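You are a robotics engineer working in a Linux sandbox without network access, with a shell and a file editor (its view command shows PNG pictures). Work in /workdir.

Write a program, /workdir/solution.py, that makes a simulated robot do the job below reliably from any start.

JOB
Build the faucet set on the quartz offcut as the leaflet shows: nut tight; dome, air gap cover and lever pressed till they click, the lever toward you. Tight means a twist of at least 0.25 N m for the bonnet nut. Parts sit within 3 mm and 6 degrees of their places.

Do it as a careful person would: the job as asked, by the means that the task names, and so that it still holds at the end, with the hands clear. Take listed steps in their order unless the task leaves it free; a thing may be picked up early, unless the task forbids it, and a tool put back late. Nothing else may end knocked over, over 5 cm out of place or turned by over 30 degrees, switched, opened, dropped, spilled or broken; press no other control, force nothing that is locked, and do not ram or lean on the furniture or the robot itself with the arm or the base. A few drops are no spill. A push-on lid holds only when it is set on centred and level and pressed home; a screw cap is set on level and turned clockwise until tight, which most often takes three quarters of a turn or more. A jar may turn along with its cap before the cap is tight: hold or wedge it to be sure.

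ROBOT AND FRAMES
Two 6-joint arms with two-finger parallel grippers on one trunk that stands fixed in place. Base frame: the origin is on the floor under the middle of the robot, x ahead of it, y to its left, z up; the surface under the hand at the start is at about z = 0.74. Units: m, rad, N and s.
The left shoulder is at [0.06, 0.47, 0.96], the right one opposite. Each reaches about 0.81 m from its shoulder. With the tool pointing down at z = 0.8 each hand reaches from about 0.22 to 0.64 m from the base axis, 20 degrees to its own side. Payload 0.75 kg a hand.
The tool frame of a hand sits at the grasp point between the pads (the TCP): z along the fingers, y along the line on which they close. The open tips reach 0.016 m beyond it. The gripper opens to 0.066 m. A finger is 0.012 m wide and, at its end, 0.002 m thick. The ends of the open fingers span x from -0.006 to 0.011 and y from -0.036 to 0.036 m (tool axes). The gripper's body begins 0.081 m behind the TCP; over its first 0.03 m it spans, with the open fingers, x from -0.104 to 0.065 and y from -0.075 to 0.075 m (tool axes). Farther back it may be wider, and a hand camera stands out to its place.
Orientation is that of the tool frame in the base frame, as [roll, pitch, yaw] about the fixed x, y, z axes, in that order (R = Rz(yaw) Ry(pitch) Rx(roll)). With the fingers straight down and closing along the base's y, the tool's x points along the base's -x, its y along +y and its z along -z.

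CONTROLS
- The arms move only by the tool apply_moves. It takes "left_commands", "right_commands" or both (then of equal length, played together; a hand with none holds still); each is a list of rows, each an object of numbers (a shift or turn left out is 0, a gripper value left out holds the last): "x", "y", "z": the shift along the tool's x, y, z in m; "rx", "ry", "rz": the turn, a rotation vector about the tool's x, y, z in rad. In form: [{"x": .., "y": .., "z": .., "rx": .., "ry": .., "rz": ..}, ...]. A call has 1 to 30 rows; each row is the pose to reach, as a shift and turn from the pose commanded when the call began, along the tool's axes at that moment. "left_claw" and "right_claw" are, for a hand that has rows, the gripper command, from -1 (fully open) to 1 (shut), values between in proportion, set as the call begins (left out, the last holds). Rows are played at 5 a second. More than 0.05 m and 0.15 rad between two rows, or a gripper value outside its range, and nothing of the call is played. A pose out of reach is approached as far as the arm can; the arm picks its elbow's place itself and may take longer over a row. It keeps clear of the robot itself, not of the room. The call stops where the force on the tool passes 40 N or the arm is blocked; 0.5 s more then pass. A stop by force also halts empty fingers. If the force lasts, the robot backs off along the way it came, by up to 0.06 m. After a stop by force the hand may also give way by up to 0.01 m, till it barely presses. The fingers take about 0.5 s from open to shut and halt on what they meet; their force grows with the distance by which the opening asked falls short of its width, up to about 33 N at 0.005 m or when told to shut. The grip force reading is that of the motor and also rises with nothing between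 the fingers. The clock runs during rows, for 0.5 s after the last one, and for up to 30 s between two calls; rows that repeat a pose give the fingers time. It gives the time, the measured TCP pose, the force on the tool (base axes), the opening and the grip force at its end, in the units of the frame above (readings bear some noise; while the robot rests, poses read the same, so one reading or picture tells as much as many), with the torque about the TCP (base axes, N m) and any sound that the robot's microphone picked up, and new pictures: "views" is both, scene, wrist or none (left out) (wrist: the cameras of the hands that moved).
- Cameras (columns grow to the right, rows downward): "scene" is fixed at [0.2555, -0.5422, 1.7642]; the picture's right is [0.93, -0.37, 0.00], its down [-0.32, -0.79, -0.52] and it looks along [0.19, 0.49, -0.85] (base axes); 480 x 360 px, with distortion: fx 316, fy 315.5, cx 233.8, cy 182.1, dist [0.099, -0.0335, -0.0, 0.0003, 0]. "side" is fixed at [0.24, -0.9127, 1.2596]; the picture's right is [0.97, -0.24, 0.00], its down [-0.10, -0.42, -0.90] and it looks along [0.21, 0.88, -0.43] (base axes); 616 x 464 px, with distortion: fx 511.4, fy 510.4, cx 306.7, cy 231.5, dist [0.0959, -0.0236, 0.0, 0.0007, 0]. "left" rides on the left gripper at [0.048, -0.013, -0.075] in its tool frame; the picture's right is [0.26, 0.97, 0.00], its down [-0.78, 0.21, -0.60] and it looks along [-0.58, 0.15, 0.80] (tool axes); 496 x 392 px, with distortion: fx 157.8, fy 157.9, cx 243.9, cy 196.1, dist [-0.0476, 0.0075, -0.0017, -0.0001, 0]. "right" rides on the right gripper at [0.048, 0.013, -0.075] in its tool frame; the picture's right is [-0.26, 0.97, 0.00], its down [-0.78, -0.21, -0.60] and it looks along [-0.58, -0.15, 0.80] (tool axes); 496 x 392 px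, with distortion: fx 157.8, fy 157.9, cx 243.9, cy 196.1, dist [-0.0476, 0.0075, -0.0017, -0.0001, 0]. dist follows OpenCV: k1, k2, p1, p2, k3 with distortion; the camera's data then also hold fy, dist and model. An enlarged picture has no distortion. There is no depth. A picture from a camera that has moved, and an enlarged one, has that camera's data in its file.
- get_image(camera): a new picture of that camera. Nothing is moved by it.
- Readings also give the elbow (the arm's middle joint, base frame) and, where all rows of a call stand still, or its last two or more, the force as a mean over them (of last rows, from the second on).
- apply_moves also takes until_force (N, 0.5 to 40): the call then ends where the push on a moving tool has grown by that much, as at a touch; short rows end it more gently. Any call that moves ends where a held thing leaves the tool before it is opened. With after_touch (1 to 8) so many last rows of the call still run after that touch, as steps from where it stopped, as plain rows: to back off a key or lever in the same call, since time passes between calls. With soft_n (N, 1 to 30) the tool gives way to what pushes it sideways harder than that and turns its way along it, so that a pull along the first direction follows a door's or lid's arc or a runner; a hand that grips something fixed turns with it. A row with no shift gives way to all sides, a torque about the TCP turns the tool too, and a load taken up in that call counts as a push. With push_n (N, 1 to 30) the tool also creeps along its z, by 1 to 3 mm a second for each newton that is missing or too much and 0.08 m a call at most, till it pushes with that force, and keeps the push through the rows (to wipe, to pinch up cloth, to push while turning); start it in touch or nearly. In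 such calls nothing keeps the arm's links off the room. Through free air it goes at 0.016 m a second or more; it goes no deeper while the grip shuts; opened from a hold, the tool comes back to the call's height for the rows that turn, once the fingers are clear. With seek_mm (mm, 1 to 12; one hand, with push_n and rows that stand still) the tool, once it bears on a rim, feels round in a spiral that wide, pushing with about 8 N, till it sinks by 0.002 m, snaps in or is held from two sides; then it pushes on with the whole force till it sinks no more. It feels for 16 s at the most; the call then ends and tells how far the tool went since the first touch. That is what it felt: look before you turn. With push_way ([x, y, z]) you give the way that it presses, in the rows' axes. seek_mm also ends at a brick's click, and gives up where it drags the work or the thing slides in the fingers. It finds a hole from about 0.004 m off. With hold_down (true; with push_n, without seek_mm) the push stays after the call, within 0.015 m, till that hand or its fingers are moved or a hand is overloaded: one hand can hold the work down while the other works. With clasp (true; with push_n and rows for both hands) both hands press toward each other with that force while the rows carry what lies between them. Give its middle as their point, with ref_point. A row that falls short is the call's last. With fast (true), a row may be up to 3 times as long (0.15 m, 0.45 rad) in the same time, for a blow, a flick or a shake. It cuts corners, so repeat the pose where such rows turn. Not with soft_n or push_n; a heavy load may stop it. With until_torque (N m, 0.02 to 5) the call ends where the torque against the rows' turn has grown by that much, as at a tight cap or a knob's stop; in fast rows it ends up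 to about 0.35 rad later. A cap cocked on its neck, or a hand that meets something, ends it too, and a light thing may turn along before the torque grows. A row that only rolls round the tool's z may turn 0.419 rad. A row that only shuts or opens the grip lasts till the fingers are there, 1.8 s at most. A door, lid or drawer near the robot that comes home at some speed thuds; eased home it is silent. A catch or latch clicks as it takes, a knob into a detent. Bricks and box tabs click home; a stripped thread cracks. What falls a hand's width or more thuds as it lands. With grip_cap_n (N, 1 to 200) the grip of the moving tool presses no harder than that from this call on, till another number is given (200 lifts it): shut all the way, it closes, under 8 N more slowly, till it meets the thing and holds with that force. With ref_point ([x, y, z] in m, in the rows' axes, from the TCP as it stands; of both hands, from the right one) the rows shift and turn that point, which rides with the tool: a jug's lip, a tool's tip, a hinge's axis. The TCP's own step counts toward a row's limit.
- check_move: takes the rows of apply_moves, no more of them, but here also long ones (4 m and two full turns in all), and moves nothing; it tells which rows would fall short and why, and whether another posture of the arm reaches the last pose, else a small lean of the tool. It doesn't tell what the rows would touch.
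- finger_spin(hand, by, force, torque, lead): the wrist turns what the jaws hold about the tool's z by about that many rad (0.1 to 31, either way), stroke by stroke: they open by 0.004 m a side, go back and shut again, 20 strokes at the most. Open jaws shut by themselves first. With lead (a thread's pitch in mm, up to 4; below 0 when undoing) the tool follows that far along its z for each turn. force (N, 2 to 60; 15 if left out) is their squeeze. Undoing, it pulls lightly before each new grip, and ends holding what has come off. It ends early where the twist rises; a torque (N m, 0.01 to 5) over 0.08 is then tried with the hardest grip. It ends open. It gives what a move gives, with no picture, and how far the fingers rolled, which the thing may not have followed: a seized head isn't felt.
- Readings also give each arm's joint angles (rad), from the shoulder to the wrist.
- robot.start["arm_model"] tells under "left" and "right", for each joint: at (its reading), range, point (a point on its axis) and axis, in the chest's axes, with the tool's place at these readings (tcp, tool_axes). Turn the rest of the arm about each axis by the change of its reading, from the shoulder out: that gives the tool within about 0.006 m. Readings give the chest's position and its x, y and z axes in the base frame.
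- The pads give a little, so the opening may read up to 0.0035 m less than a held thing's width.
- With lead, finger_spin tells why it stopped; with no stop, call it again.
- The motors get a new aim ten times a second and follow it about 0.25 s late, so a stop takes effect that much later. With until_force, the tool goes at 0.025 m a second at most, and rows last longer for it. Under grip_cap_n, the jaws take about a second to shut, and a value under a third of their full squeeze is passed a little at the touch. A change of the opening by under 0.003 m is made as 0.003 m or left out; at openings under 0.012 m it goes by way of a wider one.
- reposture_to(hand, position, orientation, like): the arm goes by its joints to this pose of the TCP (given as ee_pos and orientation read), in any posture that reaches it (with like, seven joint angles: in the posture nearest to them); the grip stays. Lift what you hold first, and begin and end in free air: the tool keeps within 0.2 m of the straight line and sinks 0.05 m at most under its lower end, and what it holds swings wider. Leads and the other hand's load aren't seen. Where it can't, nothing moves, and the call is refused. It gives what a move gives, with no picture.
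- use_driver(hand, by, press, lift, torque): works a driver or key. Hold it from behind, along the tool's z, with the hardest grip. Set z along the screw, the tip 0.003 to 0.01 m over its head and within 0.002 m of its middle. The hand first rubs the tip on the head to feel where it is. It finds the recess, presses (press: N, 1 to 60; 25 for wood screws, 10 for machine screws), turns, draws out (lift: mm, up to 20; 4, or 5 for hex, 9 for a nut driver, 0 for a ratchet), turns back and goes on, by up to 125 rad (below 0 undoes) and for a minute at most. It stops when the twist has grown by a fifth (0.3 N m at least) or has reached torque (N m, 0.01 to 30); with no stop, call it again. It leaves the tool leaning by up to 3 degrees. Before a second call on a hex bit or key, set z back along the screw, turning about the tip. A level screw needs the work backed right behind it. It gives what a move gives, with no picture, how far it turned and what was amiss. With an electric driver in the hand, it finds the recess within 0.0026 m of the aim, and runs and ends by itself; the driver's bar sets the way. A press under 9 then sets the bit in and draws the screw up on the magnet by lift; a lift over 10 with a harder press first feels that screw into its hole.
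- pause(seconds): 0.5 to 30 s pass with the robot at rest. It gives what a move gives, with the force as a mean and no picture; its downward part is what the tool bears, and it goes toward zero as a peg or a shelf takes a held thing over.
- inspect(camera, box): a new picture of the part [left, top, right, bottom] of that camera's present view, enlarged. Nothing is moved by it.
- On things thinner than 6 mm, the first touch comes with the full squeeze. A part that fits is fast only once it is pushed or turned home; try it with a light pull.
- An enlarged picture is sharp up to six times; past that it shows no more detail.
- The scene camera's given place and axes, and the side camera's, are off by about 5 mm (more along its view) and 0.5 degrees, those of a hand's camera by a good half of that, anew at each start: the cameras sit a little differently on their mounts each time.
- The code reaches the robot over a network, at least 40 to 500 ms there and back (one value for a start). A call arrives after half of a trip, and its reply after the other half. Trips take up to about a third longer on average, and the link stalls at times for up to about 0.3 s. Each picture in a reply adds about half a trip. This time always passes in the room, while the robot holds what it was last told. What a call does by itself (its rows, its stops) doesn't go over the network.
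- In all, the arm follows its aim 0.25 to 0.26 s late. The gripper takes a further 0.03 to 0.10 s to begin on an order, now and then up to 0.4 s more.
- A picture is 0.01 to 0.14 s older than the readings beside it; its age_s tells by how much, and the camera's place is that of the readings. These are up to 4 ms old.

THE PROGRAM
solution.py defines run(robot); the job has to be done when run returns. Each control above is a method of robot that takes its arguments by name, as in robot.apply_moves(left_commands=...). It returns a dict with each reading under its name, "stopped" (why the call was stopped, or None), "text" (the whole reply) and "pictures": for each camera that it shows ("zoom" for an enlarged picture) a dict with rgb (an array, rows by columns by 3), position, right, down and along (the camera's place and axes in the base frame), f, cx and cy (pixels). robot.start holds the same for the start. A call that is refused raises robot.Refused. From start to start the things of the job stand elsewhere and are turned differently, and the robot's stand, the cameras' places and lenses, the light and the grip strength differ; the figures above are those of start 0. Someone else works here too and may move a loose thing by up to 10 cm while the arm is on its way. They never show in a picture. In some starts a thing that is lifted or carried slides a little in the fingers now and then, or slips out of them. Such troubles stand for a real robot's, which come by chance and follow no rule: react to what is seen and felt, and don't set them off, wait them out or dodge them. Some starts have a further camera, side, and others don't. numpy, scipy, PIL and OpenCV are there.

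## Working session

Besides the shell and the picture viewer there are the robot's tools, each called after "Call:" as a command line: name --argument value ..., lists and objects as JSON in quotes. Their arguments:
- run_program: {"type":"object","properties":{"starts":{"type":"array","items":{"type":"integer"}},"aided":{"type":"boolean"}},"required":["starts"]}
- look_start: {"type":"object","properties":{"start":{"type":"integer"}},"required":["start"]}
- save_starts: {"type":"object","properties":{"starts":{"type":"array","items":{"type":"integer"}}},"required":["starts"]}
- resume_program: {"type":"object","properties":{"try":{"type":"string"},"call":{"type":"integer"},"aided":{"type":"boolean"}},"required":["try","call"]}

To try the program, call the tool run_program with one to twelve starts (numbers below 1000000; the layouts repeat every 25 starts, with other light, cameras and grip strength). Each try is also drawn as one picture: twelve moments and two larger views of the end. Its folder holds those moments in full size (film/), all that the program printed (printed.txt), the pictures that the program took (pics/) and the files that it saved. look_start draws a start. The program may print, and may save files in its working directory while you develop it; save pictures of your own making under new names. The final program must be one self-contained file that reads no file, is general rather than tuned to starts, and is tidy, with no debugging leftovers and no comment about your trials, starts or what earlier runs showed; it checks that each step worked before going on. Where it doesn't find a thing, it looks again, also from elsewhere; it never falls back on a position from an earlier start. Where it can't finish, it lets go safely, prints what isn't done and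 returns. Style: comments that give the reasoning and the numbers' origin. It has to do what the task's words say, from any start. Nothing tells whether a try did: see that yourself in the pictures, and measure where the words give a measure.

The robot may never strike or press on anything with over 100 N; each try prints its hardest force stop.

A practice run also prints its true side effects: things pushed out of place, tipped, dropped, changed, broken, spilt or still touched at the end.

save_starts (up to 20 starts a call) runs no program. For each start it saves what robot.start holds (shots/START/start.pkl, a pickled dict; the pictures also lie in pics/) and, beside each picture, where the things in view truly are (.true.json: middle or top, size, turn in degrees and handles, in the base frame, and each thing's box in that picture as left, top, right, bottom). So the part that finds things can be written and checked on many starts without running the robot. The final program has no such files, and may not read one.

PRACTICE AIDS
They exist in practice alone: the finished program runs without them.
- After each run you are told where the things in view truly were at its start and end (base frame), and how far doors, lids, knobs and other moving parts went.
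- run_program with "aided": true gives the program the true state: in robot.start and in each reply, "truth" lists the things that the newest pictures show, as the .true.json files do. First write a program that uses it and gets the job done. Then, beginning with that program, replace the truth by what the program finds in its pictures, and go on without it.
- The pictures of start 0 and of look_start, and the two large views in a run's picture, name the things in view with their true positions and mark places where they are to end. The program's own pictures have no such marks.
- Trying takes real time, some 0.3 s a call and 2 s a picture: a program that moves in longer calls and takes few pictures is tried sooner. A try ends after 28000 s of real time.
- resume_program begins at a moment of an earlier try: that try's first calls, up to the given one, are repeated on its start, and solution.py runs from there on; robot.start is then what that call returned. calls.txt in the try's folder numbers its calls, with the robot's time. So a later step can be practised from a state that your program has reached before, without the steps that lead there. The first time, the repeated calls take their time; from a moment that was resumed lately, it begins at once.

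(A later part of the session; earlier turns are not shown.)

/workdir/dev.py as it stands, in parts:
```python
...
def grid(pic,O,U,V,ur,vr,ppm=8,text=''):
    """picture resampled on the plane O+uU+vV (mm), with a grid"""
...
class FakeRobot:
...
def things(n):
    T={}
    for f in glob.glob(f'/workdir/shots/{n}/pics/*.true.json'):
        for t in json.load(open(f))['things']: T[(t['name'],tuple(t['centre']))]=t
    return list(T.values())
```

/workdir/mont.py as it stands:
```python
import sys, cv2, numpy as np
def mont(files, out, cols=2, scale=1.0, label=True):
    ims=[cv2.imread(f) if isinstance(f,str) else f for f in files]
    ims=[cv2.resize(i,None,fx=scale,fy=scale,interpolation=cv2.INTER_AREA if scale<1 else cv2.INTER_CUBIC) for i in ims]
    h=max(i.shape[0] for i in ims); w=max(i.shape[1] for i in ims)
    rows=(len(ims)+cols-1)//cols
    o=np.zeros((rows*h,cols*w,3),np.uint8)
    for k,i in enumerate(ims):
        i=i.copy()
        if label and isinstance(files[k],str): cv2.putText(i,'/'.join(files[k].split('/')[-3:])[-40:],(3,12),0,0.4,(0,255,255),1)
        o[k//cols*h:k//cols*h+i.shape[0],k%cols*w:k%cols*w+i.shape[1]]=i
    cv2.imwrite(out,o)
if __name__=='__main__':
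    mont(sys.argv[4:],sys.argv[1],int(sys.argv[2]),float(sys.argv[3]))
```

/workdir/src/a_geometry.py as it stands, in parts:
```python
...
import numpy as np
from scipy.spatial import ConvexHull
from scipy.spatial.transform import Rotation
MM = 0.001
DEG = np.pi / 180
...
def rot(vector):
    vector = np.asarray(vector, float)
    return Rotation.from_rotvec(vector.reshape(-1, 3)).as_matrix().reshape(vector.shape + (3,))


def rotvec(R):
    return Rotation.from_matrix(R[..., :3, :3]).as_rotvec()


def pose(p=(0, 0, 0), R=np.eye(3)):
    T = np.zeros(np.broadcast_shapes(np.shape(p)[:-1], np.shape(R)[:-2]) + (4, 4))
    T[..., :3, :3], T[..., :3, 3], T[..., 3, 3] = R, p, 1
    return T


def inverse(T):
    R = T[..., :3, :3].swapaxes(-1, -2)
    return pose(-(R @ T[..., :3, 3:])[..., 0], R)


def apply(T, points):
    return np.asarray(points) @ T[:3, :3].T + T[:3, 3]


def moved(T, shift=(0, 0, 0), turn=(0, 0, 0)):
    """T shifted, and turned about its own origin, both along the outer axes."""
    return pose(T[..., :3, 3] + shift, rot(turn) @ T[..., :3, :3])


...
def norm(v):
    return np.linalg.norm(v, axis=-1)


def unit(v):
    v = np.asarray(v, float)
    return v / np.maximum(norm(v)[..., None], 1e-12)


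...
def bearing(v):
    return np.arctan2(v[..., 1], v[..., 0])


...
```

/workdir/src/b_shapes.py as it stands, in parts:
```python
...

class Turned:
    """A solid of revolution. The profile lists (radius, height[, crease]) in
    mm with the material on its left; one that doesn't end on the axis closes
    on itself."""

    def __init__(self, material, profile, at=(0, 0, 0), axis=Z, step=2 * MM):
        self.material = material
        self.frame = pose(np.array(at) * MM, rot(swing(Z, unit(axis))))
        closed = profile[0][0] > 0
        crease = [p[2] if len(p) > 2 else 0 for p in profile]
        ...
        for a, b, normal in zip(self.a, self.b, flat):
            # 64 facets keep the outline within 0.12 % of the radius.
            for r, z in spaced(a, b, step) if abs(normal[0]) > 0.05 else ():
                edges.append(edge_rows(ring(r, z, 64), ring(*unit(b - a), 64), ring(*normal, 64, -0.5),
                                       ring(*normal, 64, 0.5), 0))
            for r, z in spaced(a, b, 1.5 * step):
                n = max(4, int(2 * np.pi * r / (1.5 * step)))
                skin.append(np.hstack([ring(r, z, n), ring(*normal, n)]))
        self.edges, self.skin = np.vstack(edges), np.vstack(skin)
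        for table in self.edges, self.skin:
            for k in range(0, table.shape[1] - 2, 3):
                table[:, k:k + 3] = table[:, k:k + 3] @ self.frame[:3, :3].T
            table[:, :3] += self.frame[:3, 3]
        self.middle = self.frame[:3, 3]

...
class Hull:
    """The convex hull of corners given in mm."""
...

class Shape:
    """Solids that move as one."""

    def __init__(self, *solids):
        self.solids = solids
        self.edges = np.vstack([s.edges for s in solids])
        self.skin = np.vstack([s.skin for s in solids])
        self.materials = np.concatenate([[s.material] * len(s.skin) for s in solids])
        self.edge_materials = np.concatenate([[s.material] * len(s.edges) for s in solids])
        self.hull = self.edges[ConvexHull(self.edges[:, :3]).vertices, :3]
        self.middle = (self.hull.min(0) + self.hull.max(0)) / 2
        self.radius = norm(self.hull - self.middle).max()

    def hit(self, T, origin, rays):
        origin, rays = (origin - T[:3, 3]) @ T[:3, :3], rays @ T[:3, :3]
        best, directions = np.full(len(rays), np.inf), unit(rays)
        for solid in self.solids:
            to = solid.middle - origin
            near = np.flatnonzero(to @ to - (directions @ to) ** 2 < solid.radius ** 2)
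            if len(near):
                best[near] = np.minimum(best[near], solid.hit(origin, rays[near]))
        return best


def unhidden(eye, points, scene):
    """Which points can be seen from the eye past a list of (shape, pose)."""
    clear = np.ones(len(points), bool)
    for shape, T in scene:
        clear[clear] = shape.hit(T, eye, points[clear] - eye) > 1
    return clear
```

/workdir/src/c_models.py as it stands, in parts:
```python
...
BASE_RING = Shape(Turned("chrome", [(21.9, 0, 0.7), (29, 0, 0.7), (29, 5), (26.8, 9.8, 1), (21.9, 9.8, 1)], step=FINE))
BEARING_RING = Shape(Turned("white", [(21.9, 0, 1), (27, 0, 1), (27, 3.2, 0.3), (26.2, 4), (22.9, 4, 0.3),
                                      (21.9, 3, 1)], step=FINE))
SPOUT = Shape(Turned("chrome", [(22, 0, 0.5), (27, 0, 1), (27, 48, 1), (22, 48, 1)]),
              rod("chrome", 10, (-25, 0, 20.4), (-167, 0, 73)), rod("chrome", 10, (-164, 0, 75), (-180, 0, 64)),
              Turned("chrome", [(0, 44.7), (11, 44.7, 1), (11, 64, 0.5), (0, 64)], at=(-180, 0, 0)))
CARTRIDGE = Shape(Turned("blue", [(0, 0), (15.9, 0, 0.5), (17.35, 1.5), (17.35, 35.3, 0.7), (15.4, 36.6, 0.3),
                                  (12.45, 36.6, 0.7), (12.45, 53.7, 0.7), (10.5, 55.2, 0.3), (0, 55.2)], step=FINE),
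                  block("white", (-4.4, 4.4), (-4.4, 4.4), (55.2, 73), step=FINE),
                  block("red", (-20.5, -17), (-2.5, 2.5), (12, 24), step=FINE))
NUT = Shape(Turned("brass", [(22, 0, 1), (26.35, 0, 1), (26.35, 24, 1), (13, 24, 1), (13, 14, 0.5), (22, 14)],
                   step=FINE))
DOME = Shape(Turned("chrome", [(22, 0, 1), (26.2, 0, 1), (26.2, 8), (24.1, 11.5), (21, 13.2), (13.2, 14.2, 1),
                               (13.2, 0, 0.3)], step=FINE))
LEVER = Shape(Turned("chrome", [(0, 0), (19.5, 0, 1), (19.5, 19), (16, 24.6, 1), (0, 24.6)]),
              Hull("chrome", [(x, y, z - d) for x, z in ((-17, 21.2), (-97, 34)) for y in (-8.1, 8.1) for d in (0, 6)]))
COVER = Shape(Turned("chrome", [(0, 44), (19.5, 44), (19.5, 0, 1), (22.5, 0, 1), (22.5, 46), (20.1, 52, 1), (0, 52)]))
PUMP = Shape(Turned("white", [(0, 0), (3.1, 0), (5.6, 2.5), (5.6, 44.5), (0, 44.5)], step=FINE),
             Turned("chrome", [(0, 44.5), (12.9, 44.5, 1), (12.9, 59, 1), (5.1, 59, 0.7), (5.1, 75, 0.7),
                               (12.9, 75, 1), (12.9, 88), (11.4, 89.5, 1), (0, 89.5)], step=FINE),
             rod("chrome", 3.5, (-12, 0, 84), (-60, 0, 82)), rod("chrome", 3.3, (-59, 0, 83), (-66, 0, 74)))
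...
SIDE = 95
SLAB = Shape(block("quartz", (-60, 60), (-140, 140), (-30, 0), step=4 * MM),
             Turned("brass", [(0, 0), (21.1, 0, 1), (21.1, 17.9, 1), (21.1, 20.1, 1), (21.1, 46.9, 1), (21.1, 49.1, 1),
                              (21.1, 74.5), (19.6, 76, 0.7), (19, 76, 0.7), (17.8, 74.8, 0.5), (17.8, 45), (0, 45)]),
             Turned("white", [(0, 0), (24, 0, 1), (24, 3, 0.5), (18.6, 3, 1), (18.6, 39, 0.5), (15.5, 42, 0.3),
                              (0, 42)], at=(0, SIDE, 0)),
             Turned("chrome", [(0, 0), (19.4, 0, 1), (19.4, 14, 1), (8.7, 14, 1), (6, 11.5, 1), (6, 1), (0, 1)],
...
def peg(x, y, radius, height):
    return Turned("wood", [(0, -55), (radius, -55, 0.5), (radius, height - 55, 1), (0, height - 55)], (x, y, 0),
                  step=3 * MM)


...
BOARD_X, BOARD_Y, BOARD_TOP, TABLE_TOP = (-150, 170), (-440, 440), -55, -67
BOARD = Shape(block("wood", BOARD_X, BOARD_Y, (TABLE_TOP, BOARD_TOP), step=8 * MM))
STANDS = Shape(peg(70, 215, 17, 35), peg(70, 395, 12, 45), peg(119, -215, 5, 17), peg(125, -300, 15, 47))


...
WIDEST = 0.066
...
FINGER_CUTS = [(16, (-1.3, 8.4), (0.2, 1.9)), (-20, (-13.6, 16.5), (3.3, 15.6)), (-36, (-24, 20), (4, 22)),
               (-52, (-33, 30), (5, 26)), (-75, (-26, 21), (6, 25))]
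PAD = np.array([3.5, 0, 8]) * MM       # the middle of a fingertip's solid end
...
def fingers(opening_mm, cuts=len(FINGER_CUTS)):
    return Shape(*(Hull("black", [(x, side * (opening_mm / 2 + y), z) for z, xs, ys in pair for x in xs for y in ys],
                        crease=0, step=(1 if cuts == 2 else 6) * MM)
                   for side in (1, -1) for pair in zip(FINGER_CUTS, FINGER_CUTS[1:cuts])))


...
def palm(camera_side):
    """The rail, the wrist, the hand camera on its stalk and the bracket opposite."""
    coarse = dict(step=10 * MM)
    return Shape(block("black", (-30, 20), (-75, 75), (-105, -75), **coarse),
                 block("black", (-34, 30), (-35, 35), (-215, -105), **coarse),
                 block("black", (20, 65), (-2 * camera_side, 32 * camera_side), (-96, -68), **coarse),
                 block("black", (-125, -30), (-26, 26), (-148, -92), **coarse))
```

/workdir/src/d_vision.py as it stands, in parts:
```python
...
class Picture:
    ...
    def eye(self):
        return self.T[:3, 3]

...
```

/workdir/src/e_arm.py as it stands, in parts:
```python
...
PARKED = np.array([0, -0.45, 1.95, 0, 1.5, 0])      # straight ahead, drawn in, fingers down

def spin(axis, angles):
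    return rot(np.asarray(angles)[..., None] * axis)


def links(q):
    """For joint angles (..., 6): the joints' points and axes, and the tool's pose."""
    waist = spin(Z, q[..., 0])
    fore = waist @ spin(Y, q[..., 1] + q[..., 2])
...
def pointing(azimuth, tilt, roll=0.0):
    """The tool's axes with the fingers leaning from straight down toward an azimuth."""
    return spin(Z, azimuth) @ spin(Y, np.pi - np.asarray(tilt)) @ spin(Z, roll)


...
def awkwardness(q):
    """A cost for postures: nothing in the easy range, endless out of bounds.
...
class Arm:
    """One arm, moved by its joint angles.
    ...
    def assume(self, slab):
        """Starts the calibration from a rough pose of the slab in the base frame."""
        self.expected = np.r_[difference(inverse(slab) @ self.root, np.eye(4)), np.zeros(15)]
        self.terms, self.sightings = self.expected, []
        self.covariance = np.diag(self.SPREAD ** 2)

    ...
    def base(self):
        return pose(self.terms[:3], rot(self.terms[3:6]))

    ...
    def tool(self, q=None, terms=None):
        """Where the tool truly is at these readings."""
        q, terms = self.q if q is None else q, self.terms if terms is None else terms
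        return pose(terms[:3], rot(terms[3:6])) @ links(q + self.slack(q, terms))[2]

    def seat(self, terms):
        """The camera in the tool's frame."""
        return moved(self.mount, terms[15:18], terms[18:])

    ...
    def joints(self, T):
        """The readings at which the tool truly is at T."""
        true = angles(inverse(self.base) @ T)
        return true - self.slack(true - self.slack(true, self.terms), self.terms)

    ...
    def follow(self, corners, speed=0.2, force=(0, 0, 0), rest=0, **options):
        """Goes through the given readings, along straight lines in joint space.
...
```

View /workdir/v/a.png

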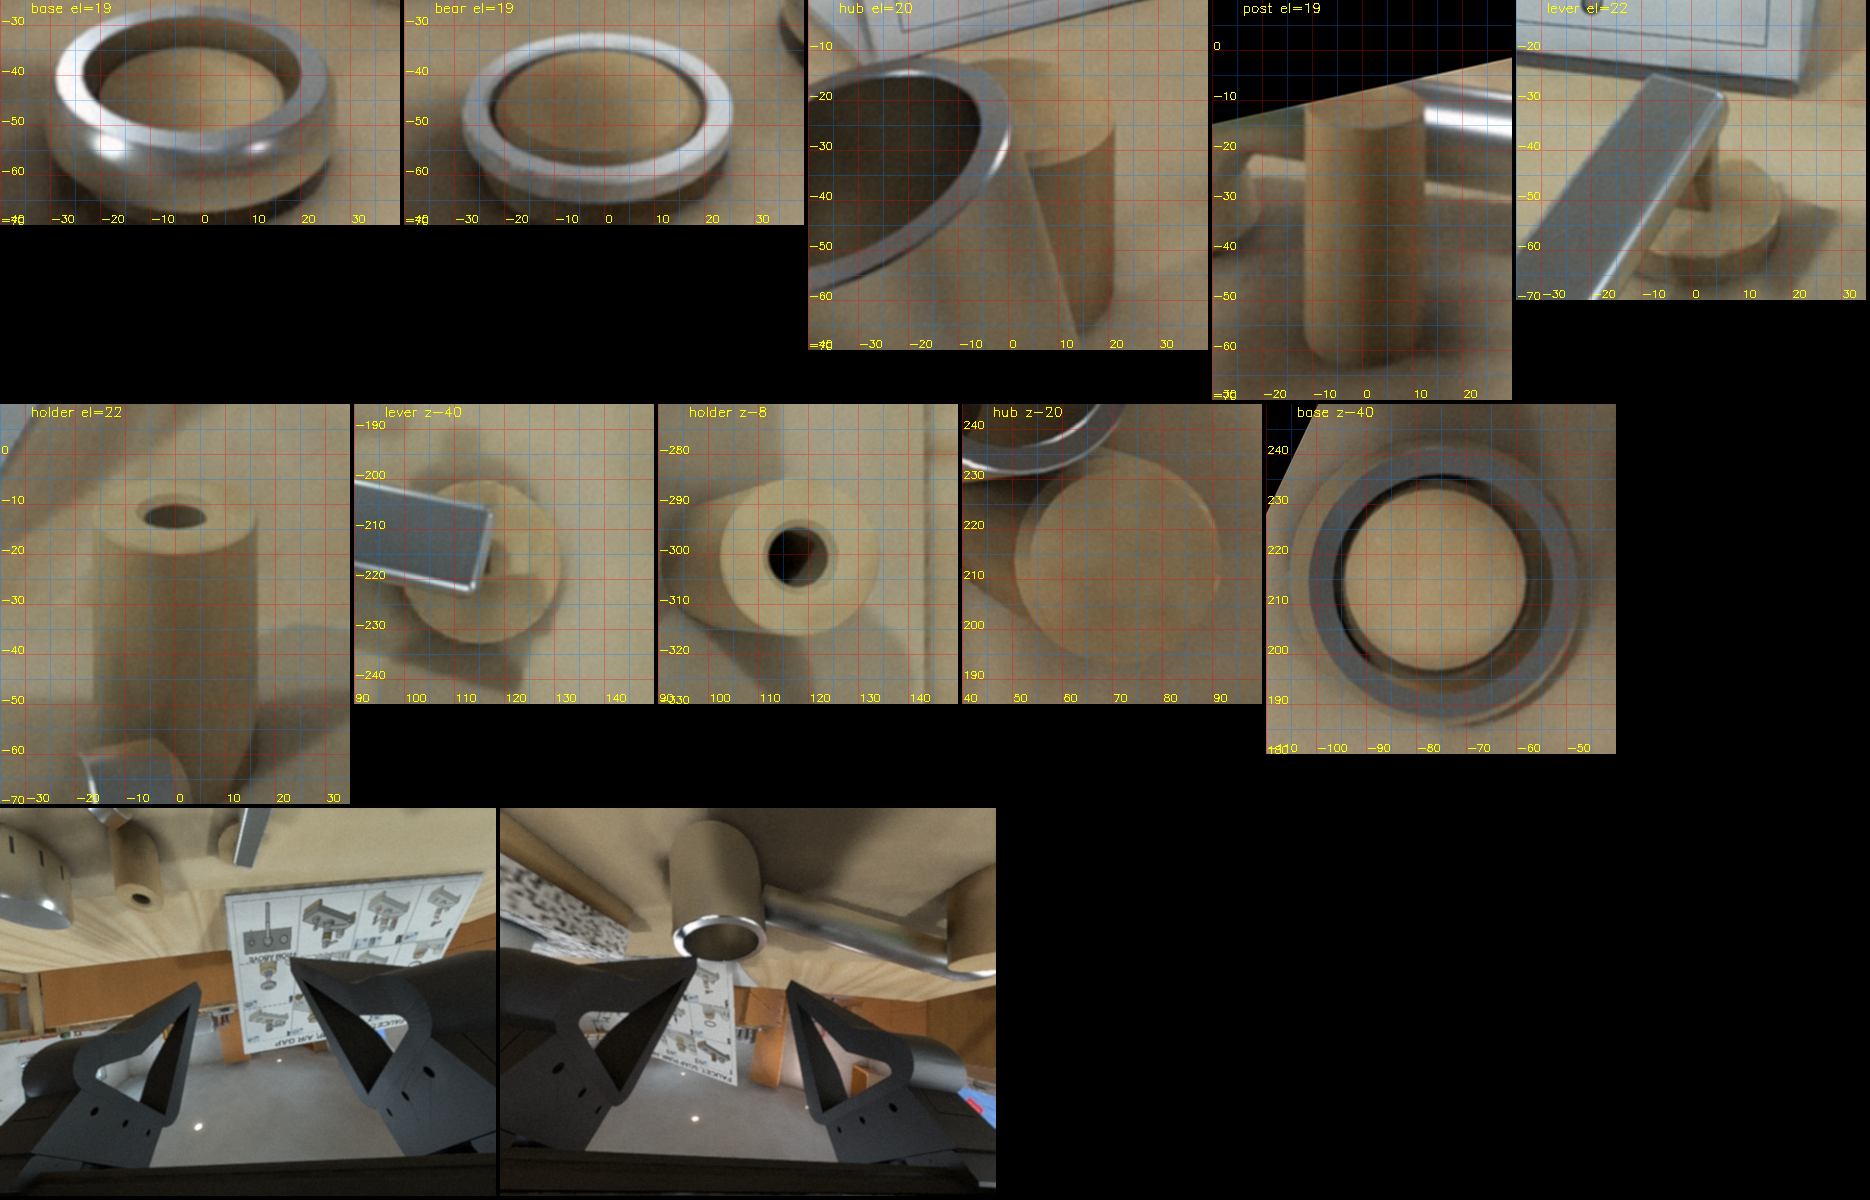

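```bash
cd /workdir; python3 - <<'E'
s=open('src/c_models.py').read()
s=s.replace('''STANDS = Shape(peg(70, 215, 17, 35), peg(70, 395, 12, 45), peg(119, -215, 5, 17), peg(125, -300, 15, 47))
''','''STANDS = Shape(peg(70, 215, 20.5, 33), peg(70, 395, 11.5, 44), peg(120, -215, 16, 5), peg(120, -215, 5, 18),
               peg(120, -300, 16, 43), *(peg(-75, y, r, h) for y in (215, 300, 385) for r, h in ((24, 7), (20, 11))))
# The leaflet leans back on its easel behind the board; this takes in both, with room to spare.
LEAFLET = Shape(Hull("white", [(x, y, z) for x, z in ((198, -67), (345, 200), (400, -67)) for y in (-245, 195)],
                     step=6 * MM))
''')
open('src/c_models.py','w').write(s)
s=open('src/e_arm.py').read()
s=s.replace('''def spin(axis, angles):
    return rot(np.asarray(angles)[..., None] * axis)


''','')
open('src/e_arm.py','w').write(s)
s=open('src/a_geometry.py').read()
s=s.replace('''def rotvec(R):''','''def spin(axis, angles):
    """Turns by any number of angles about one unit axis."""
    angles, K = np.asarray(angles)[..., None, None], np.cross(np.eye(3), axis)
    return np.eye(3) + np.sin(angles) * K + (1 - np.cos(angles)) * (K @ K)


def rotvec(R):''').replace("from scipy.spatial import ConvexHull","from scipy.spatial import ConvexHull, cKDTree")
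open('src/a_geometry.py','w').write(s)
s=open('src/b_shapes.py').read()
s=s.replace('''class Shape:
''','''class Placed:
    """A solid at a pose."""

    def __init__(self, solid, T):
        self.solid, self.T, self.material, self.radius = solid, T, solid.material, solid.radius
        self.middle = apply(T, solid.middle)
        self.edges, self.skin = transformed(solid.edges, T), transformed(solid.skin, T)

    def hit(self, origin, rays):
        return self.solid.hit(apply(inverse(self.T), origin), rays @ self.T[:3, :3])


class Shape:
''').replace('''class Turned:
''','''def transformed(table, T):
    """A table of a place and directions to each row, moved by T."""
    table = table.copy()
    for k in range(0, table.shape[1] - 2, 3):
        table[:, k:k + 3] = table[:, k:k + 3] @ T[:3, :3].T
    table[:, :3] += T[:3, 3]
    return table


class Turned:
''').replace('''        self.edges, self.skin = np.vstack(edges), np.vstack(skin)
        for table in self.edges, self.skin:
            for k in range(0, table.shape[1] - 2, 3):
                table[:, k:k + 3] = table[:, k:k + 3] @ self.frame[:3, :3].T
            table[:, :3] += self.frame[:3, 3]
''','''        self.edges, self.skin = transformed(np.vstack(edges), self.frame), transformed(np.vstack(skin), self.frame)
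''').replace('''        self.radius = norm(self.hull - self.middle).max()

''','''        self.radius = norm(self.hull - self.middle).max()
        points = np.vstack([self.edges[:, :3], self.skin[:, :3]])
        self.cloud = points[np.unique(np.floor(points / (3 * MM)), axis=0, return_index=True)[1]]

''').replace('''def unhidden(''','''def gap(hulls, T, points):
    """About how far the nearest point lies outside convex solids at the pose T."""
    local = apply(inverse(T), points)
    nearest = 0.05
    for hull in hulls:
        near = local[norm(local - hull.middle) < hull.radius + nearest]
        if len(near):
            nearest = min(nearest, (near @ hull.planes[:, :3].T + hull.planes[:, 3]).max(1).min())
    return nearest


def unhidden(''')
open('src/b_shapes.py','w').write(s)
E
cat > src/f_parts.py <<'E'


# ----------------------------------------------------------------------------
# The parts: where they go and how they can be held
# ----------------------------------------------------------------------------

YAWS = np.arange(-165, 181, 15) * DEG
TILTS = np.array([-45, -30, -15, 0, 12, 22, 30, 37, 44, 51, 58]) * DEG


def floor(points):
    """The height of the board or the table under each point."""
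    x, y = points[..., 0] / MM, points[..., 1] / MM
    on_board = (x > BOARD_X[0]) & (x < BOARD_X[1]) & (y > BOARD_Y[0]) & (y < BOARD_Y[1])
    return np.where(on_board, BOARD_TOP, TABLE_TOP) * MM


def raised(T, height):
    return moved(T, np.asarray(height)[..., None] * Z)


class Part:
    """A loose part. Lengths are given in mm.

    seat: its origin's place in the finished set.
    entry, clear: the heights of its origin at which it meets what it fits on,
        and at which it passes over everything there.
    holds: bands that the fingers can close on, as (height, radius, how far the
        fingertips may reach below the part's bottom).
    """

    def __init__(self, name, shape, seat, entry, holds, clear=None, facing=None, press=4):
        self.name, self.shape, self.facing, self.press = name, shape, facing, press
        self.seat, self.entry, self.clear = pose(np.array(seat) * MM), entry * MM, (clear or entry) * MM
        self.T, self.mounted = None, False

        grasps = []
        for height, radius, under in holds:
            for tilt in TILTS:
                # The grip's middle lies between the fingertip's lowest corner
                # and the pad's middle, as far up as the room below allows.
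                corner = np.array([np.interp(tilt, [-0.1, 0.1], FINGER_CUTS[0][1]), 0, FINGER_CUTS[0][0]]) * MM
                depth = (corner - PAD) @ [np.sin(tilt), 0, np.cos(tilt)]
                share = min(1, (height + under) * MM / depth)
                pad = corner + share * (PAD - corner)
                for yaw in YAWS:
                    R = pointing(yaw, tilt)
                    G = pose(height * MM * Z - R @ pad, R)
                    opening = min(round(2 * radius) + 18, round(WIDEST / MM))
                    # Neither open nor shut may the fingers touch another bit of the part.
                    rest = shape.cloud[(norm(shape.cloud[:, :2]) > (radius + 0.8) * MM)]
                    room = min(gap(fingers(w).solids + palm(1).solids + palm(-1).solids, G, rest)
                               for w in (round(2 * radius), opening))
                    if room > 1.5 * MM:
                        cost = max(0, 1 - room / (6 * MM)) + 0.6 * (1 - share) + 0.5 * tilt ** 2 + 0.4 * (tilt < 0)
                        grasps.append((G, pad, 2 * radius * MM, opening * MM, max(0, share * depth - height * MM), cost))
        self.grasps, self.pads, self.widths, self.openings, self.unders, self.costs = map(np.array, zip(*grasps))

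    @property
    def middle(self):
        return apply(self.T, self.shape.middle)

    @property
    def lift(self):
        """How far it has to rise to be off any stand that it may be on."""
        return 0.05 if self.shape is SPOUT else 0.03

    def rest(self):
        """The way it stands or lies by itself on a flat top: poses over the origin."""
        turns = {SPOUT: [rot(-15.2 * DEG * Y)], PUMP: [rot(side * 98 * DEG * X) for side in (1, -1)]}
        poses = [pose(R=R) for R in turns.get(self.shape, [np.eye(3)])]
        return [moved(T, -np.r_[apply(T, self.shape.middle)[:2], apply(T, self.shape.hull)[:, 2].min()]) for T in poses]


def kit():
    """The parts in the leaflet's order."""
    thin = [(2, 27, 4), (2, 27, 0)]
    return [
        Part("base ring", BASE_RING, (0, 0, 0), 76, [(4, 29, 3), (4, 29, -0.5)]),
        Part("lower bearing ring", BEARING_RING, (0, 0, 10), 76, thin),
        Part("spout", SPOUT, (0, 0, 14), 76, [(36, 27, 0)], facing="swivels", press=15),
        Part("upper bearing ring", BEARING_RING, (0, 0, 62), 76, thin),
        Part("cartridge", CARTRIDGE, (0, 0, 50), 76, [(47, 12.45, 0), (22, 17.35, 0)], facing="keyed", press=12),
        Part("nut", NUT, (0, 0, 72), 91, [(14, 26.35, 0)], clear=123),
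        Part("dome", DOME, (0, 0, 90), 105, [(5.5, 26.2, -1)], clear=123, press=20),
        Part("lever", LEVER, (0, 0, 105), 123, [(12, 19.5, -2)], facing="keyed", press=20),
        Part("air gap cover", COVER, (0, SIDE, 3), 42, [(36, 22.5, 0), (24, 22.5, 0)], press=20),
        Part("soap pump", PUMP, (0, -SIDE, -30.5), 14, [(82, 12.9, 0), (53, 12.9, 0)], facing="swivels", press=10)]
E
cat > src/g_plan.py <<'E'


# ----------------------------------------------------------------------------
# The workplace: what stands in the way, ways round it, and plans to bring a
# part to its seat
# ----------------------------------------------------------------------------

class Trouble(Exception):
    """A step didn't work out; the part has to be looked for again."""


class Workplace:
    def __init__(self, robot):
        self.robot = robot
        self.arms = [Arm(robot, "left"), Arm(robot, "right")]
        self.parts = kit()
        self.held, self.hold = None, None       # the part in a hand, and its pose in the tool's frame

    def scene(self, without=None):
        """Everything solid, as (shape, pose)."""
        fixed = [(shape, np.eye(4)) for shape in (SLAB, STANDS, LEAFLET)]
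        return fixed + [(part.shape, part.T) for part in self.parts if part.T is not None and part is not without]

    def cloud(self, without=None):
        return np.vstack([apply(T, shape.cloud) for shape, T in self.scene(without)])

    @staticmethod
    def headroom(arm, tools, opening=WIDEST):
        """How far the lowest corner of the hand is above the board or the table."""
        corners = np.vstack([fingers(round(opening / MM)).hull[::12], arm.palm.hull[::4]]
                            + [hull.corners for hull in arm.palm.solids + fingers(round(opening / MM), 2).solids])
        points = corners @ tools[..., :3, :3].swapaxes(-1, -2) + tools[..., None, :3, 3]
        return (points[..., 2] - floor(points)).min(-1)

    @staticmethod
    def room(arm, tool, cloud, opening=WIDEST):
        """How far the hand is from the nearest point of the cloud."""
        return gap(fingers(round(opening / MM)).solids + arm.palm.solids, tool, cloud)

    def travel(self, arm, goal, **options):
        """Goes to a posture, raising the arm at the shoulder as far as it takes
        to pass over everything."""
        for other in self.arms:
            if other is not arm and np.abs(other.q - PARKED).max() > 0.1 and np.abs(goal - PARKED).max() > 0:
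                self.travel(other, PARKED)
        cloud = self.cloud(self.held)
        tree = cKDTree(cloud)

        def clearances(q):
            tools = arm.tool(q)
            room = np.minimum([self.room(arm, tool, cloud, arm.grip) for tool in tools], self.headroom(arm, tools))
            if self.held and arm.grip < WIDEST:
                points = np.array([apply(tool @ self.hold, self.held.shape.cloud[::5]) for tool in tools])
                room = np.minimum(room, np.minimum(tree.query(points, distance_upper_bound=0.05)[0],
                                                   points[..., 2] - floor(points)).min(1))
            return room

        # The ends may be tight; elsewhere 25 mm cover the lag and corners cut.
        ends = np.array([arm.q, goal])
        tight, places = clearances(ends), arm.tool(ends)[:, :3, 3]
        routes = []
        for height in -1, 0.06, 0.11, 0.16, 0.21, 0.27:
            tops = ends.copy()
            tops[:, 1] -= np.maximum(height - places[:, 2], 0) / norm((places - arm.base[:3, 3])[:, :2])
            corners = np.array([ends[0], tops[0], tops[1], ends[1]])
            q = np.vstack([np.linspace(a, b, 2 + int(np.abs((b - a) * [1, 1, 1, 0.4, 0.4, 0.4]).max() / 0.025))
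                           for a, b in zip(corners, corners[1:])])
            away = norm(arm.tool(q)[:, None, :3, 3] - places)
            shortfall = (np.minimum((tight - 3 * MM + 0.25 * away).min(1), 25 * MM) - clearances(q)).max()
            routes.append((shortfall, [c for before, c in zip(corners, corners[1:]) if np.any(c != before)]))
            if shortfall <= 0:
                break
        if arm.follow(min(routes, key=lambda route: route[0])[1] or [goal], **options):
            raise Trouble("the arm was stopped on its way")

    def viewpoints(self, arm, point, distances, slants=(0, 20, 40, 55)):
        """Postures, best first, from which the hand camera sees a point past its
        fingers: it does along the tool's z."""
        azimuth = bearing(point - arm.base[:3, 3])
        distance, slant, turn, roll = (grid.ravel() for grid in np.meshgrid(
            distances, np.array(slants) * DEG, np.arange(-90, 91, 30) * DEG, [0, -0.8, 0.8]))
        R = pointing(azimuth + turn, slant - 0.1, roll)
        eyes = point - distance[:, None] * (R @ unit([-0.1, 0, 1]))
        tools = pose(eyes - R @ arm.mount[:3, 3], R)
        q = arm.joints(tools)
        cost = awkwardness(q) + 0.1 * np.abs(turn) + 0.1 * np.abs(roll) + distance
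        cloud = self.cloud(self.held)
        for k in np.argsort(cost):
            if (np.isfinite(cost[k]) and self.headroom(arm, tools[k]) > 0.04 and self.room(arm, tools[k], cloud) > 0.035
                    and unhidden(eyes[k], point[None], [(LEAFLET, np.eye(4))])[0]):
                yield q[k]

    def stagings(self, part):
        """Free places to set a part down for a new grip: near the middle of each
        arm's reach, and between the two, where the other arm can take over."""
        tree = cKDTree(self.cloud(part)[:, :2])
        spots = np.array([(x, y, 0) for x in (-205, -100, -40, 20) for y in range(-400, 401, 40)]) * MM
        spots[:, 2] = floor(spots)
        body = inverse(self.arms[1].root) @ pose(), self.arms[1].base
        poses = []
        for anchor in (0.34, 0), (0.42, 0.3), (0.42, -0.3):
            anchor = apply(body[1] @ body[0], np.r_[anchor, 0])
            found = 0
            for spot in spots[np.argsort(norm((spots - anchor)[:, :2]))]:
                free = []
                for T in (pose(spot, spin(Z, yaw)) @ rest for rest in part.rest() for yaw in YAWS):
                    points = apply(T, part.shape.cloud[::7])
                    low = points[points[:, 2] < spot[2] + 14 * MM]
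                    margin = low[:, None] + 8 * MM * np.array([X, -X, Y, -Y])
                    if (tree.query(points[:, :2])[0].min() > 25 * MM and np.all(floor(margin) == spot[2])
                            and low[:, 0].min() > TABLE_EDGE * MM + 0.03):
                        free.append(T)
                poses += free
                found += bool(free)
                if found == 2:
                    break
        return poses

    def plan(self, part, shunned=()):
        """The first leg (arm, grasp's index, where to, whether that is the seat)
        of the cheapest way to the seat, with up to two stops for a new grip.

        Reach is worked out for all grasps at all places at once. Collisions take
        longer, so only the plan in the lead is checked for them, till one stays
        in the lead.
        """
        yaws = [0] if part.facing == "keyed" else YAWS
        seats = [part.seat @ pose(R=spin(Z, yaw)) for yaw in yaws]
        sites = np.array([part.T] + seats + self.stagings(part))
        final = np.arange(1, 1 + len(seats))
        # A part is let go just high enough for the fingertips to stay clear.
        drop = np.where(part.unders > 0, part.unders + MM, 0) * (np.arange(len(sites)) > 0)[:, None]
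        tools = raised(sites[:, None] @ part.grasps, drop)
        rise = np.full(len(sites), part.lift)
        rise[final] = part.clear - part.seat[2, 3] + 12 * MM
        cost = np.array([awkwardness(arm.joints(tools)) / 2 + awkwardness(arm.joints(raised(tools, rise[:, None]))) / 2
                         for arm in self.arms]) + part.costs / 2
        for a, arm in enumerate(self.arms):
            feasible = np.isfinite(cost[a])
            cost[a][feasible] += np.where(self.headroom(arm, tools[feasible]) > -0.7 * MM, 0, np.inf)
        cost[:, 0] += 4 * tools[0, :, 2, 1] ** 2       # the fingers come down best when they close level
        for a, grasp in shunned:
            cost[a, 0] += 1.5 * (norm(rotvec(inverse(tools[0]) @ grasp)) < 20 * DEG)
        if part.facing == "swivels":
            cost[:, final] += (0.8 * (np.abs(yaws) > 0.01) + 0.4 * np.abs(yaws))[:, None]

        cloud = self.cloud(part)
        tree = cKDTree(cloud[norm(cloud[:, :2] - part.seat[:2, 3]) > 0.035])
        for s in final:
            cost[:, s] += np.inf if tree.query(apply(sites[s], part.shape.cloud))[0].min() < 8 * MM else 0

        checked = set()
        while True:
            legs = self.cheapest(cost, final)
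            if legs is None:
                raise Trouble(f"no grip brings the {part.name} to its seat")
            fresh = {(a, s, g) for a, g, *ends in legs for s in ends} - checked
            if not fresh:
                a, g, _, s = legs[0]
                return self.arms[a], g, sites[s], s in final
            for a, s, g in fresh:
                room = min(self.room(self.arms[a], raised(tools[s, g], h), cloud, w)
                           for h, w in ((0, part.widths[g]), (0, part.openings[g]), (0.015, part.openings[g]),
                                        (0.035, part.openings[g])))
                cost[a, s, g] += np.inf if room < -0.5 * MM else 3 * max(0, 1 - room / (6 * MM)) ** 2
            checked |= fresh

    @staticmethod
    def cheapest(cost, final):
        """Legs (arm, grasp, from, to) for costs by arm, site and grasp; site 0 is the start."""
        best, least = None, np.inf
        resting, history = np.r_[0, np.full(cost.shape[1] - 1, np.inf)], []
        for _ in range(3):
            taking = resting[:, None] + cost
            origin = taking.argmin(1)
            arriving = (taking.min(1)[:, None] + cost + 2).transpose(1, 0, 2).reshape(cost.shape[1], -1)
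            history.append((origin, arriving.argmin(1)))
            resting = arriving.min(1)
            if resting[final].min() < least:
                site, least, best = final[resting[final].argmin()], resting[final].min(), []
                for origin, choice in reversed(history):
                    a, g = divmod(choice[site], cost.shape[2])
                    best.insert(0, (a, g, origin[a, g], site))
                    site = origin[a, g]
            resting[:final[-1] + 1] = np.inf
        return best
E
sed -i 's/^BOARD_X, BOARD_Y, BOARD_TOP, TABLE_TOP = .*/BOARD_X, BOARD_Y, BOARD_TOP, TABLE_TOP, TABLE_EDGE = (-150, 170), (-440, 440), -55.5, -67.5, -290/' src/c_models.py
cat >> dev.py <<'E'
def truthpose(part,t,S):
    """pose in the slab frame of an upright part from a truth entry"""
    R=spin(Z,(t['yaw']+90)*DEG); c=np.array(t['centre'])-S
    return pose(c-R@part.shape.middle,R)
NAMES={'base ring':'base ring','lower bearing ring':'bearing ring','upper bearing ring':'bearing ring','spout':'swivel spout','cartridge':'faucet cartridge','nut':'bonnet nut','dome':'dome cover','lever':'faucet lever','air gap cover':'air gap cover','soap pump':'soap pump'}
E
cat > t.py <<'E'
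from dev import *
t0=time.time(); 
for n in (2,1):
    w=Workplace(FakeRobot(n)); print('kit',time.time()-t0,[len(p.grasps) for p in w.parts]); th=things(n)
    S=np.array([t for t in th if t['name']=='quartz offcut'][0]['centre'])-[0,0,.0095]
    for a in w.arms: a.assume(pose(S))
    for p in w.parts:
        c=sorted([t for t in th if t['name']==NAMES[p.name]],key=lambda t:t['centre'][1]); t=c[-1 if p.name.startswith('upper') else 0]
        p.T=truthpose(p,t,S)
        if p.shape is PUMP or t['tilt']>5: p.T=pose(np.r_[(np.array(t['centre'])-S)[:2],-.0555],spin(Z,(t['yaw']+90)*DEG))@p.rest()[0]
    for p in w.parts:
        t0=time.time()
        for k in range(3):
            try: a,g,T,fin=w.plan(p)
            except Trouble as e: print(e); break
            q0,q1=a.joints(p.T@p.grasps[g]),a.joints(T@p.grasps[g])
            print(p.name,a.side,g,f'tilt {np.arcsin(-p.grasps[g][2,0])/DEG:.0f}',(T[:3,3]*1000).round(),f'yaw {bearing(T[:3,0])/DEG:.0f}',q0.round(1),q1.round(1),f'{time.time()-t0:.1f}s'); p.T=T
            if fin: break
        p.T=p.seat
E
python3 t.py
```

```text
Still running in the background as job /tmp/bash_jobs.1000/d706eb005174 (pid 2350).
```

```bash
cat /tmp/bash_jobs.1000/d706eb005174/stdout /tmp/bash_jobs.1000/d706eb005174/stderr; kill -INT -- -$(cat /tmp/bash_jobs.1000/d706eb005174/pid); sleep 2; kill -- -$(cat /tmp/bash_jobs.1000/d706eb005174/pid); cat /tmp/bash_jobs.1000/d706eb005174/stdout; tail -20 /tmp/bash_jobs.1000/d706eb005174/stderr
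```

```text
kit 3.3934264183044434 [528, 528, 160, 528, 244, 264, 264, 102, 528, 240]
no grip brings the base ring to its seat
lower bearing ring left 229 tilt 51 [ 0.  0. 10.] yaw -105 [-0.8  0.6  2.   1.4  0.9 -2.5] [-0.7  0.9  1.2 -1.1  0.6  1.4] 70.6s
spout left 132 tilt 44 [ 0.  0. 14.] yaw -45 [-0.3  0.8  1.5 -1.1  0.6  1.6] [-0.9  0.9  1.   0.7  0.7 -1.1] 1.3s
upper bearing ring left 198 tilt 44 [ 0.  0. 62.] yaw 45 [ 0.1  0.6  2.1 -1.2  0.8  2.4] [-0.9  0.8  1.1  0.5  0.5 -0.7] 88.6s
cartridge right 77 tilt 58 [ 0.  0. 50.] yaw 0 [ 0.5  0.6  2.   2.   0.7 -2.6] [ 1.   0.8  1.1 -1.1  0.9  1.6] 3.5s
nut right 169 tilt 37 [ 0.  0. 72.] yaw -165 [ 0.3  0.6  1.9  1.1  0.7 -2. ] [ 0.8  0.7  1.2  0.   0.6 -0. ] 3.1s
dome right 186 tilt 37 [ 0.  0. 90.] yaw -60 [ 0.4  0.5  2.2 -1.1  0.8  2.4] [ 0.8  0.7  1.1  0.   0.7 -0. ] 88.4s
lever right 40 tilt 12 [-110. -317.  -56.] yaw -105 [ 0.5  0.8  1.2 -0.1  0.9  0.6] [ 0.3  0.4  2.   0.3  0.6 -1.6] 0.9s
lever right 68 tilt 30 [  0.   0. 105.] yaw 0 [ 0.6  0.6  1.9 -0.6  1.   2.3] [ 0.8  0.8  0.9 -0.2  1.   0.4] 1.5s
air gap cover right 164 tilt 30 [-205.   80.  -68.] yaw -135 [ 0.3  0.9  1.1 -0.5  0.8  1.2] [ 1.3  1.   1.  -0.6  1.1  1.5] 145.4s
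air gap cover left 396 tilt 22 [ 0. 95.  3.] yaw -75 [-0.9  0.7  1.7 -0.5  0.8  1.6] [-0.7  0.8  1.1 -0.2  0.9  0.5] 182.6s
no grip brings the soap pump to its seat
kit 3.991485357284546 [528, 528, 160, 528, 244, 264, 264, 102, 528, 240]
no grip brings the base ring to its seat
Traceback (most recent call last):
  File "/workdir/t.py", line 14, in <module>
    try: a,g,T,fin=w.plan(p)
                   ~~~~~~^^^
  File "/workdir/src/g_plan.py", line 162, in plan
    room = min(self.room(self.arms[a], raised(tools[s, g], h), cloud, w)
  File "/workdir/src/g_plan.py", line 162, in <genexpr>
    room = min(self.room(self.arms[a], raised(tools[s, g], h), cloud, w)
               ~~~~~~~~~^^^^^^^^^^^^^^^^^^^^^^^^^^^^^^^^^^^^^^^^^^^^^^^^
  File "/workdir/src/g_plan.py", line 38, in room
    return gap(fingers(round(opening / MM)).solids + arm.palm.solids, tool, cloud)
  File "/workdir/src/b_shapes.py", line 166, in gap
    near = local[norm(local - hull.middle) < hull.radius + nearest]
                 ~~~~^^^^^^^^^^^^^^^^^^^^^
  File "/workdir/src/a_geometry.py", line 57, in norm
    def norm(v):
    
KeyboardInterruptbash: kill: (-2350) - No such process
```

```bash
cd /workdir; cat > t.py <<'E'
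from dev import *
n=2
w=Workplace(FakeRobot(n)); th=things(n)
S=np.array([t for t in th if t['name']=='quartz offcut'][0]['centre'])-[0,0,.0095]
for a in w.arms: a.assume(pose(S))
for p in w.parts:
    c=sorted([t for t in th if t['name']==NAMES[p.name]],key=lambda t:t['centre'][1]); t=c[-1 if p.name.startswith('upper') else 0]
    p.T=truthpose(p,t,S)
a=w.arms[0]
for p in w.parts[:2]:
  cloud=w.cloud(p); print(len(cloud),p.T[:3,3])
  for g in range(8,len(p.grasps),24):
    T=p.T@p.grasps[g]; U=p.seat@p.grasps[g]
    print(g,p.pads[g]*1000,p.unders[g].round(4),p.costs[g].round(2),awkwardness(a.joints(T)).round(2),awkwardness(a.joints(raised(U,.088))).round(2),(np.array([w.headroom(a,T),w.room(a,T,cloud),w.room(a,T,cloud,p.widths[g]),w.room(a,raised(U,p.unders[g]+.001),cloud,p.widths[g]),w.room(a,raised(U,.035),cloud)])*1000).round(1))
E
python3 t.py
```

```text
30633 [-0.075  0.215 -0.048]
8 [2.412 0.    9.813] 0.003 0.84 inf inf [ -7.  -24.7 -24.7   1.   11.4]
32 [2.302 0.    9.997] 0.003 0.69 1.4 inf [  4.1 -14.  -14.    0.9  11.2]
56 [2.446 0.    9.757] 0.003 0.57 0.0 inf [  4.1 -12.8 -12.8   1.4  11.1]
80 [3.506 0.    9.   ] 0.003 0.08 0.0 inf [ 4.1  8.9  4.9  1.  11.1]
104 [4.522 0.    9.668] 0.003 0.15 0.0 inf [ 4.1  8.8  4.8  1.1 11.1]
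128 [4.693 0.    9.948] 0.003 0.22 0.39 inf [ 4.1  8.8  4.8  1.  11.2]
152 [ 4.743  0.    10.029] 0.003 0.29 inf 0.73 [ 4.1  8.9  4.9  1.1 11.2]
176 [ 4.727  0.    10.003] 0.003 0.36 inf 0.04 [ 4.1  8.9  4.9  0.3 11.2]
200 [4.655 0.    9.885] 0.003 0.44 inf 0.03 [ 4.1  9.   5.  -2.  11.3]
224 [4.521 0.    9.667] 0.003 0.52 inf 0.7 [ 4.1  9.1  5.1 -5.8 11.5]
248 [4.314 0.    9.329] 0.003 0.61 inf inf [ 0.6  5.5  5.2 -6.   4.5]
272 [ 0.556  0.    12.906] 0.0 1.08 inf inf [ -3.5 -24.7 -24.7   1.6  11.5]
296 [ 0.501  0.    12.998] 0.0 0.91 1.32 inf [  7.6 -12.8 -12.8   1.3  11.3]
320 [ 0.573  0.    12.878] 0.0 0.8 0.0 inf [  7.6 -11.5 -11.5   1.6  11.2]
344 [ 3.528  0.    12.5  ] 0.0 0.34 0.0 inf [ 7.6  8.6  5.   1.5 11.2]
368 [ 6.461  0.    12.834] 0.0 0.38 0.0 inf [ 7.6  8.5  5.   1.4 11.2]
392 [ 6.547  0.    12.974] 0.0 0.45 0.35 inf [ 7.6  8.6  4.9  1.7 11.2]
416 [ 6.571  0.    13.014] 0.0 0.51 inf 0.78 [ 7.6  8.6  4.8  1.5 11.3]
440 [ 6.563  0.    13.001] 0.0 0.58 inf 0.04 [ 7.6  8.7  4.8  0.7 11.3]
464 [ 6.527  0.    12.943] 0.0 0.67 1.83 0.02 [ 7.6  8.7  4.9 -2.1 11.3]
488 [ 6.461  0.    12.834] 0.0 0.76 inf 0.68 [ 7.6  8.8  4.9 -5.8 11.5]
512 [ 6.357  0.    12.665] 0.0 0.86 inf inf [ 4.1  8.2  5.  -6.1  6.5]
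30954 [-0.075  0.3   -0.047]
8 [ 1.882  0.    10.697] 0.004 0.91 inf inf [-7.1 -9.9 -9.9  5.8 11.5]
32 [ 1.787  0.    10.854] 0.004 0.75 0.0 inf [ 4.  -9.4 -9.4  5.6 11.3]
56 [ 1.911  0.    10.649] 0.004 0.63 0.0 inf [ 4.   8.8  3.   5.7 11.2]
80 [ 3.513  0.    10.   ] 0.004 0.15 0.0 inf [ 4.   8.9  3.   5.7 11.2]
104 [ 5.076  0.    10.573] 0.004 0.21 0.0 inf [ 4.   8.8  3.   5.7 11.2]
128 [ 5.223  0.    10.813] 0.004 0.28 0.53 inf [ 4.   8.8  3.   5.7 11.3]
152 [ 5.265  0.    10.882] 0.004 0.35 0.98 0.85 [ 4.   8.9  3.   5.6 11.2]
176 [ 5.252  0.    10.86 ] 0.004 0.42 0.88 0.05 [ 4.   8.9  3.   5.7 11.1]
200 [ 5.19   0.    10.759] 0.004 0.5 1.01 0.01 [ 4.   9.   3.1  2.2 11.3]
224 [ 5.075  0.    10.572] 0.004 0.59 1.66 0.6 [ 4.   9.1  3.1 -2.2 11.6]
248 [ 4.898  0.    10.282] 0.004 0.68 inf inf [ 0.5  5.2  3.3 -4.1 11.8]
272 [-0.239  0.    14.232] 0.0 1.18 inf inf [-3.1 -9.9 -9.9  5.7 11.4]
296 [-0.271  0.    14.285] 0.0 1.01 0.0 inf [ 8.  -6.7 -6.7  5.6 11.2]
320 [-0.23   0.    14.216] 0.0 0.9 0.0 inf [ 8.   8.5  3.   5.7 11.2]
344 [ 3.538  0.    14.   ] 0.0 0.45 0.0 inf [ 8.   8.5  3.   5.7 11.4]
368 [ 7.292  0.    14.191] 0.0 0.49 0.0 inf [ 8.   8.5  3.   5.7 11.2]
392 [ 7.341  0.    14.271] 0.0 0.54 0.49 inf [ 8.   8.5  3.   5.7 11.1]
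416 [ 7.355  0.    14.294] 0.0 0.61 0.96 0.92 [ 8.   8.6  3.   5.6 11.2]
440 [ 7.351  0.    14.287] 0.0 0.68 0.87 0.06 [ 8.   8.6  3.   5.7 11.1]
464 [ 7.33   0.    14.253] 0.0 0.76 0.96 0.01 [ 8.   8.7  3.1  2.6 11.2]
488 [ 7.292  0.    14.191] 0.0 0.86 1.61 0.58 [ 8.   8.8  3.1 -2.  11.4]
512 [ 7.233  0.    14.094] 0.0 0.97 inf inf [ 4.5  8.3  3.1 -4.1 11.6]
```

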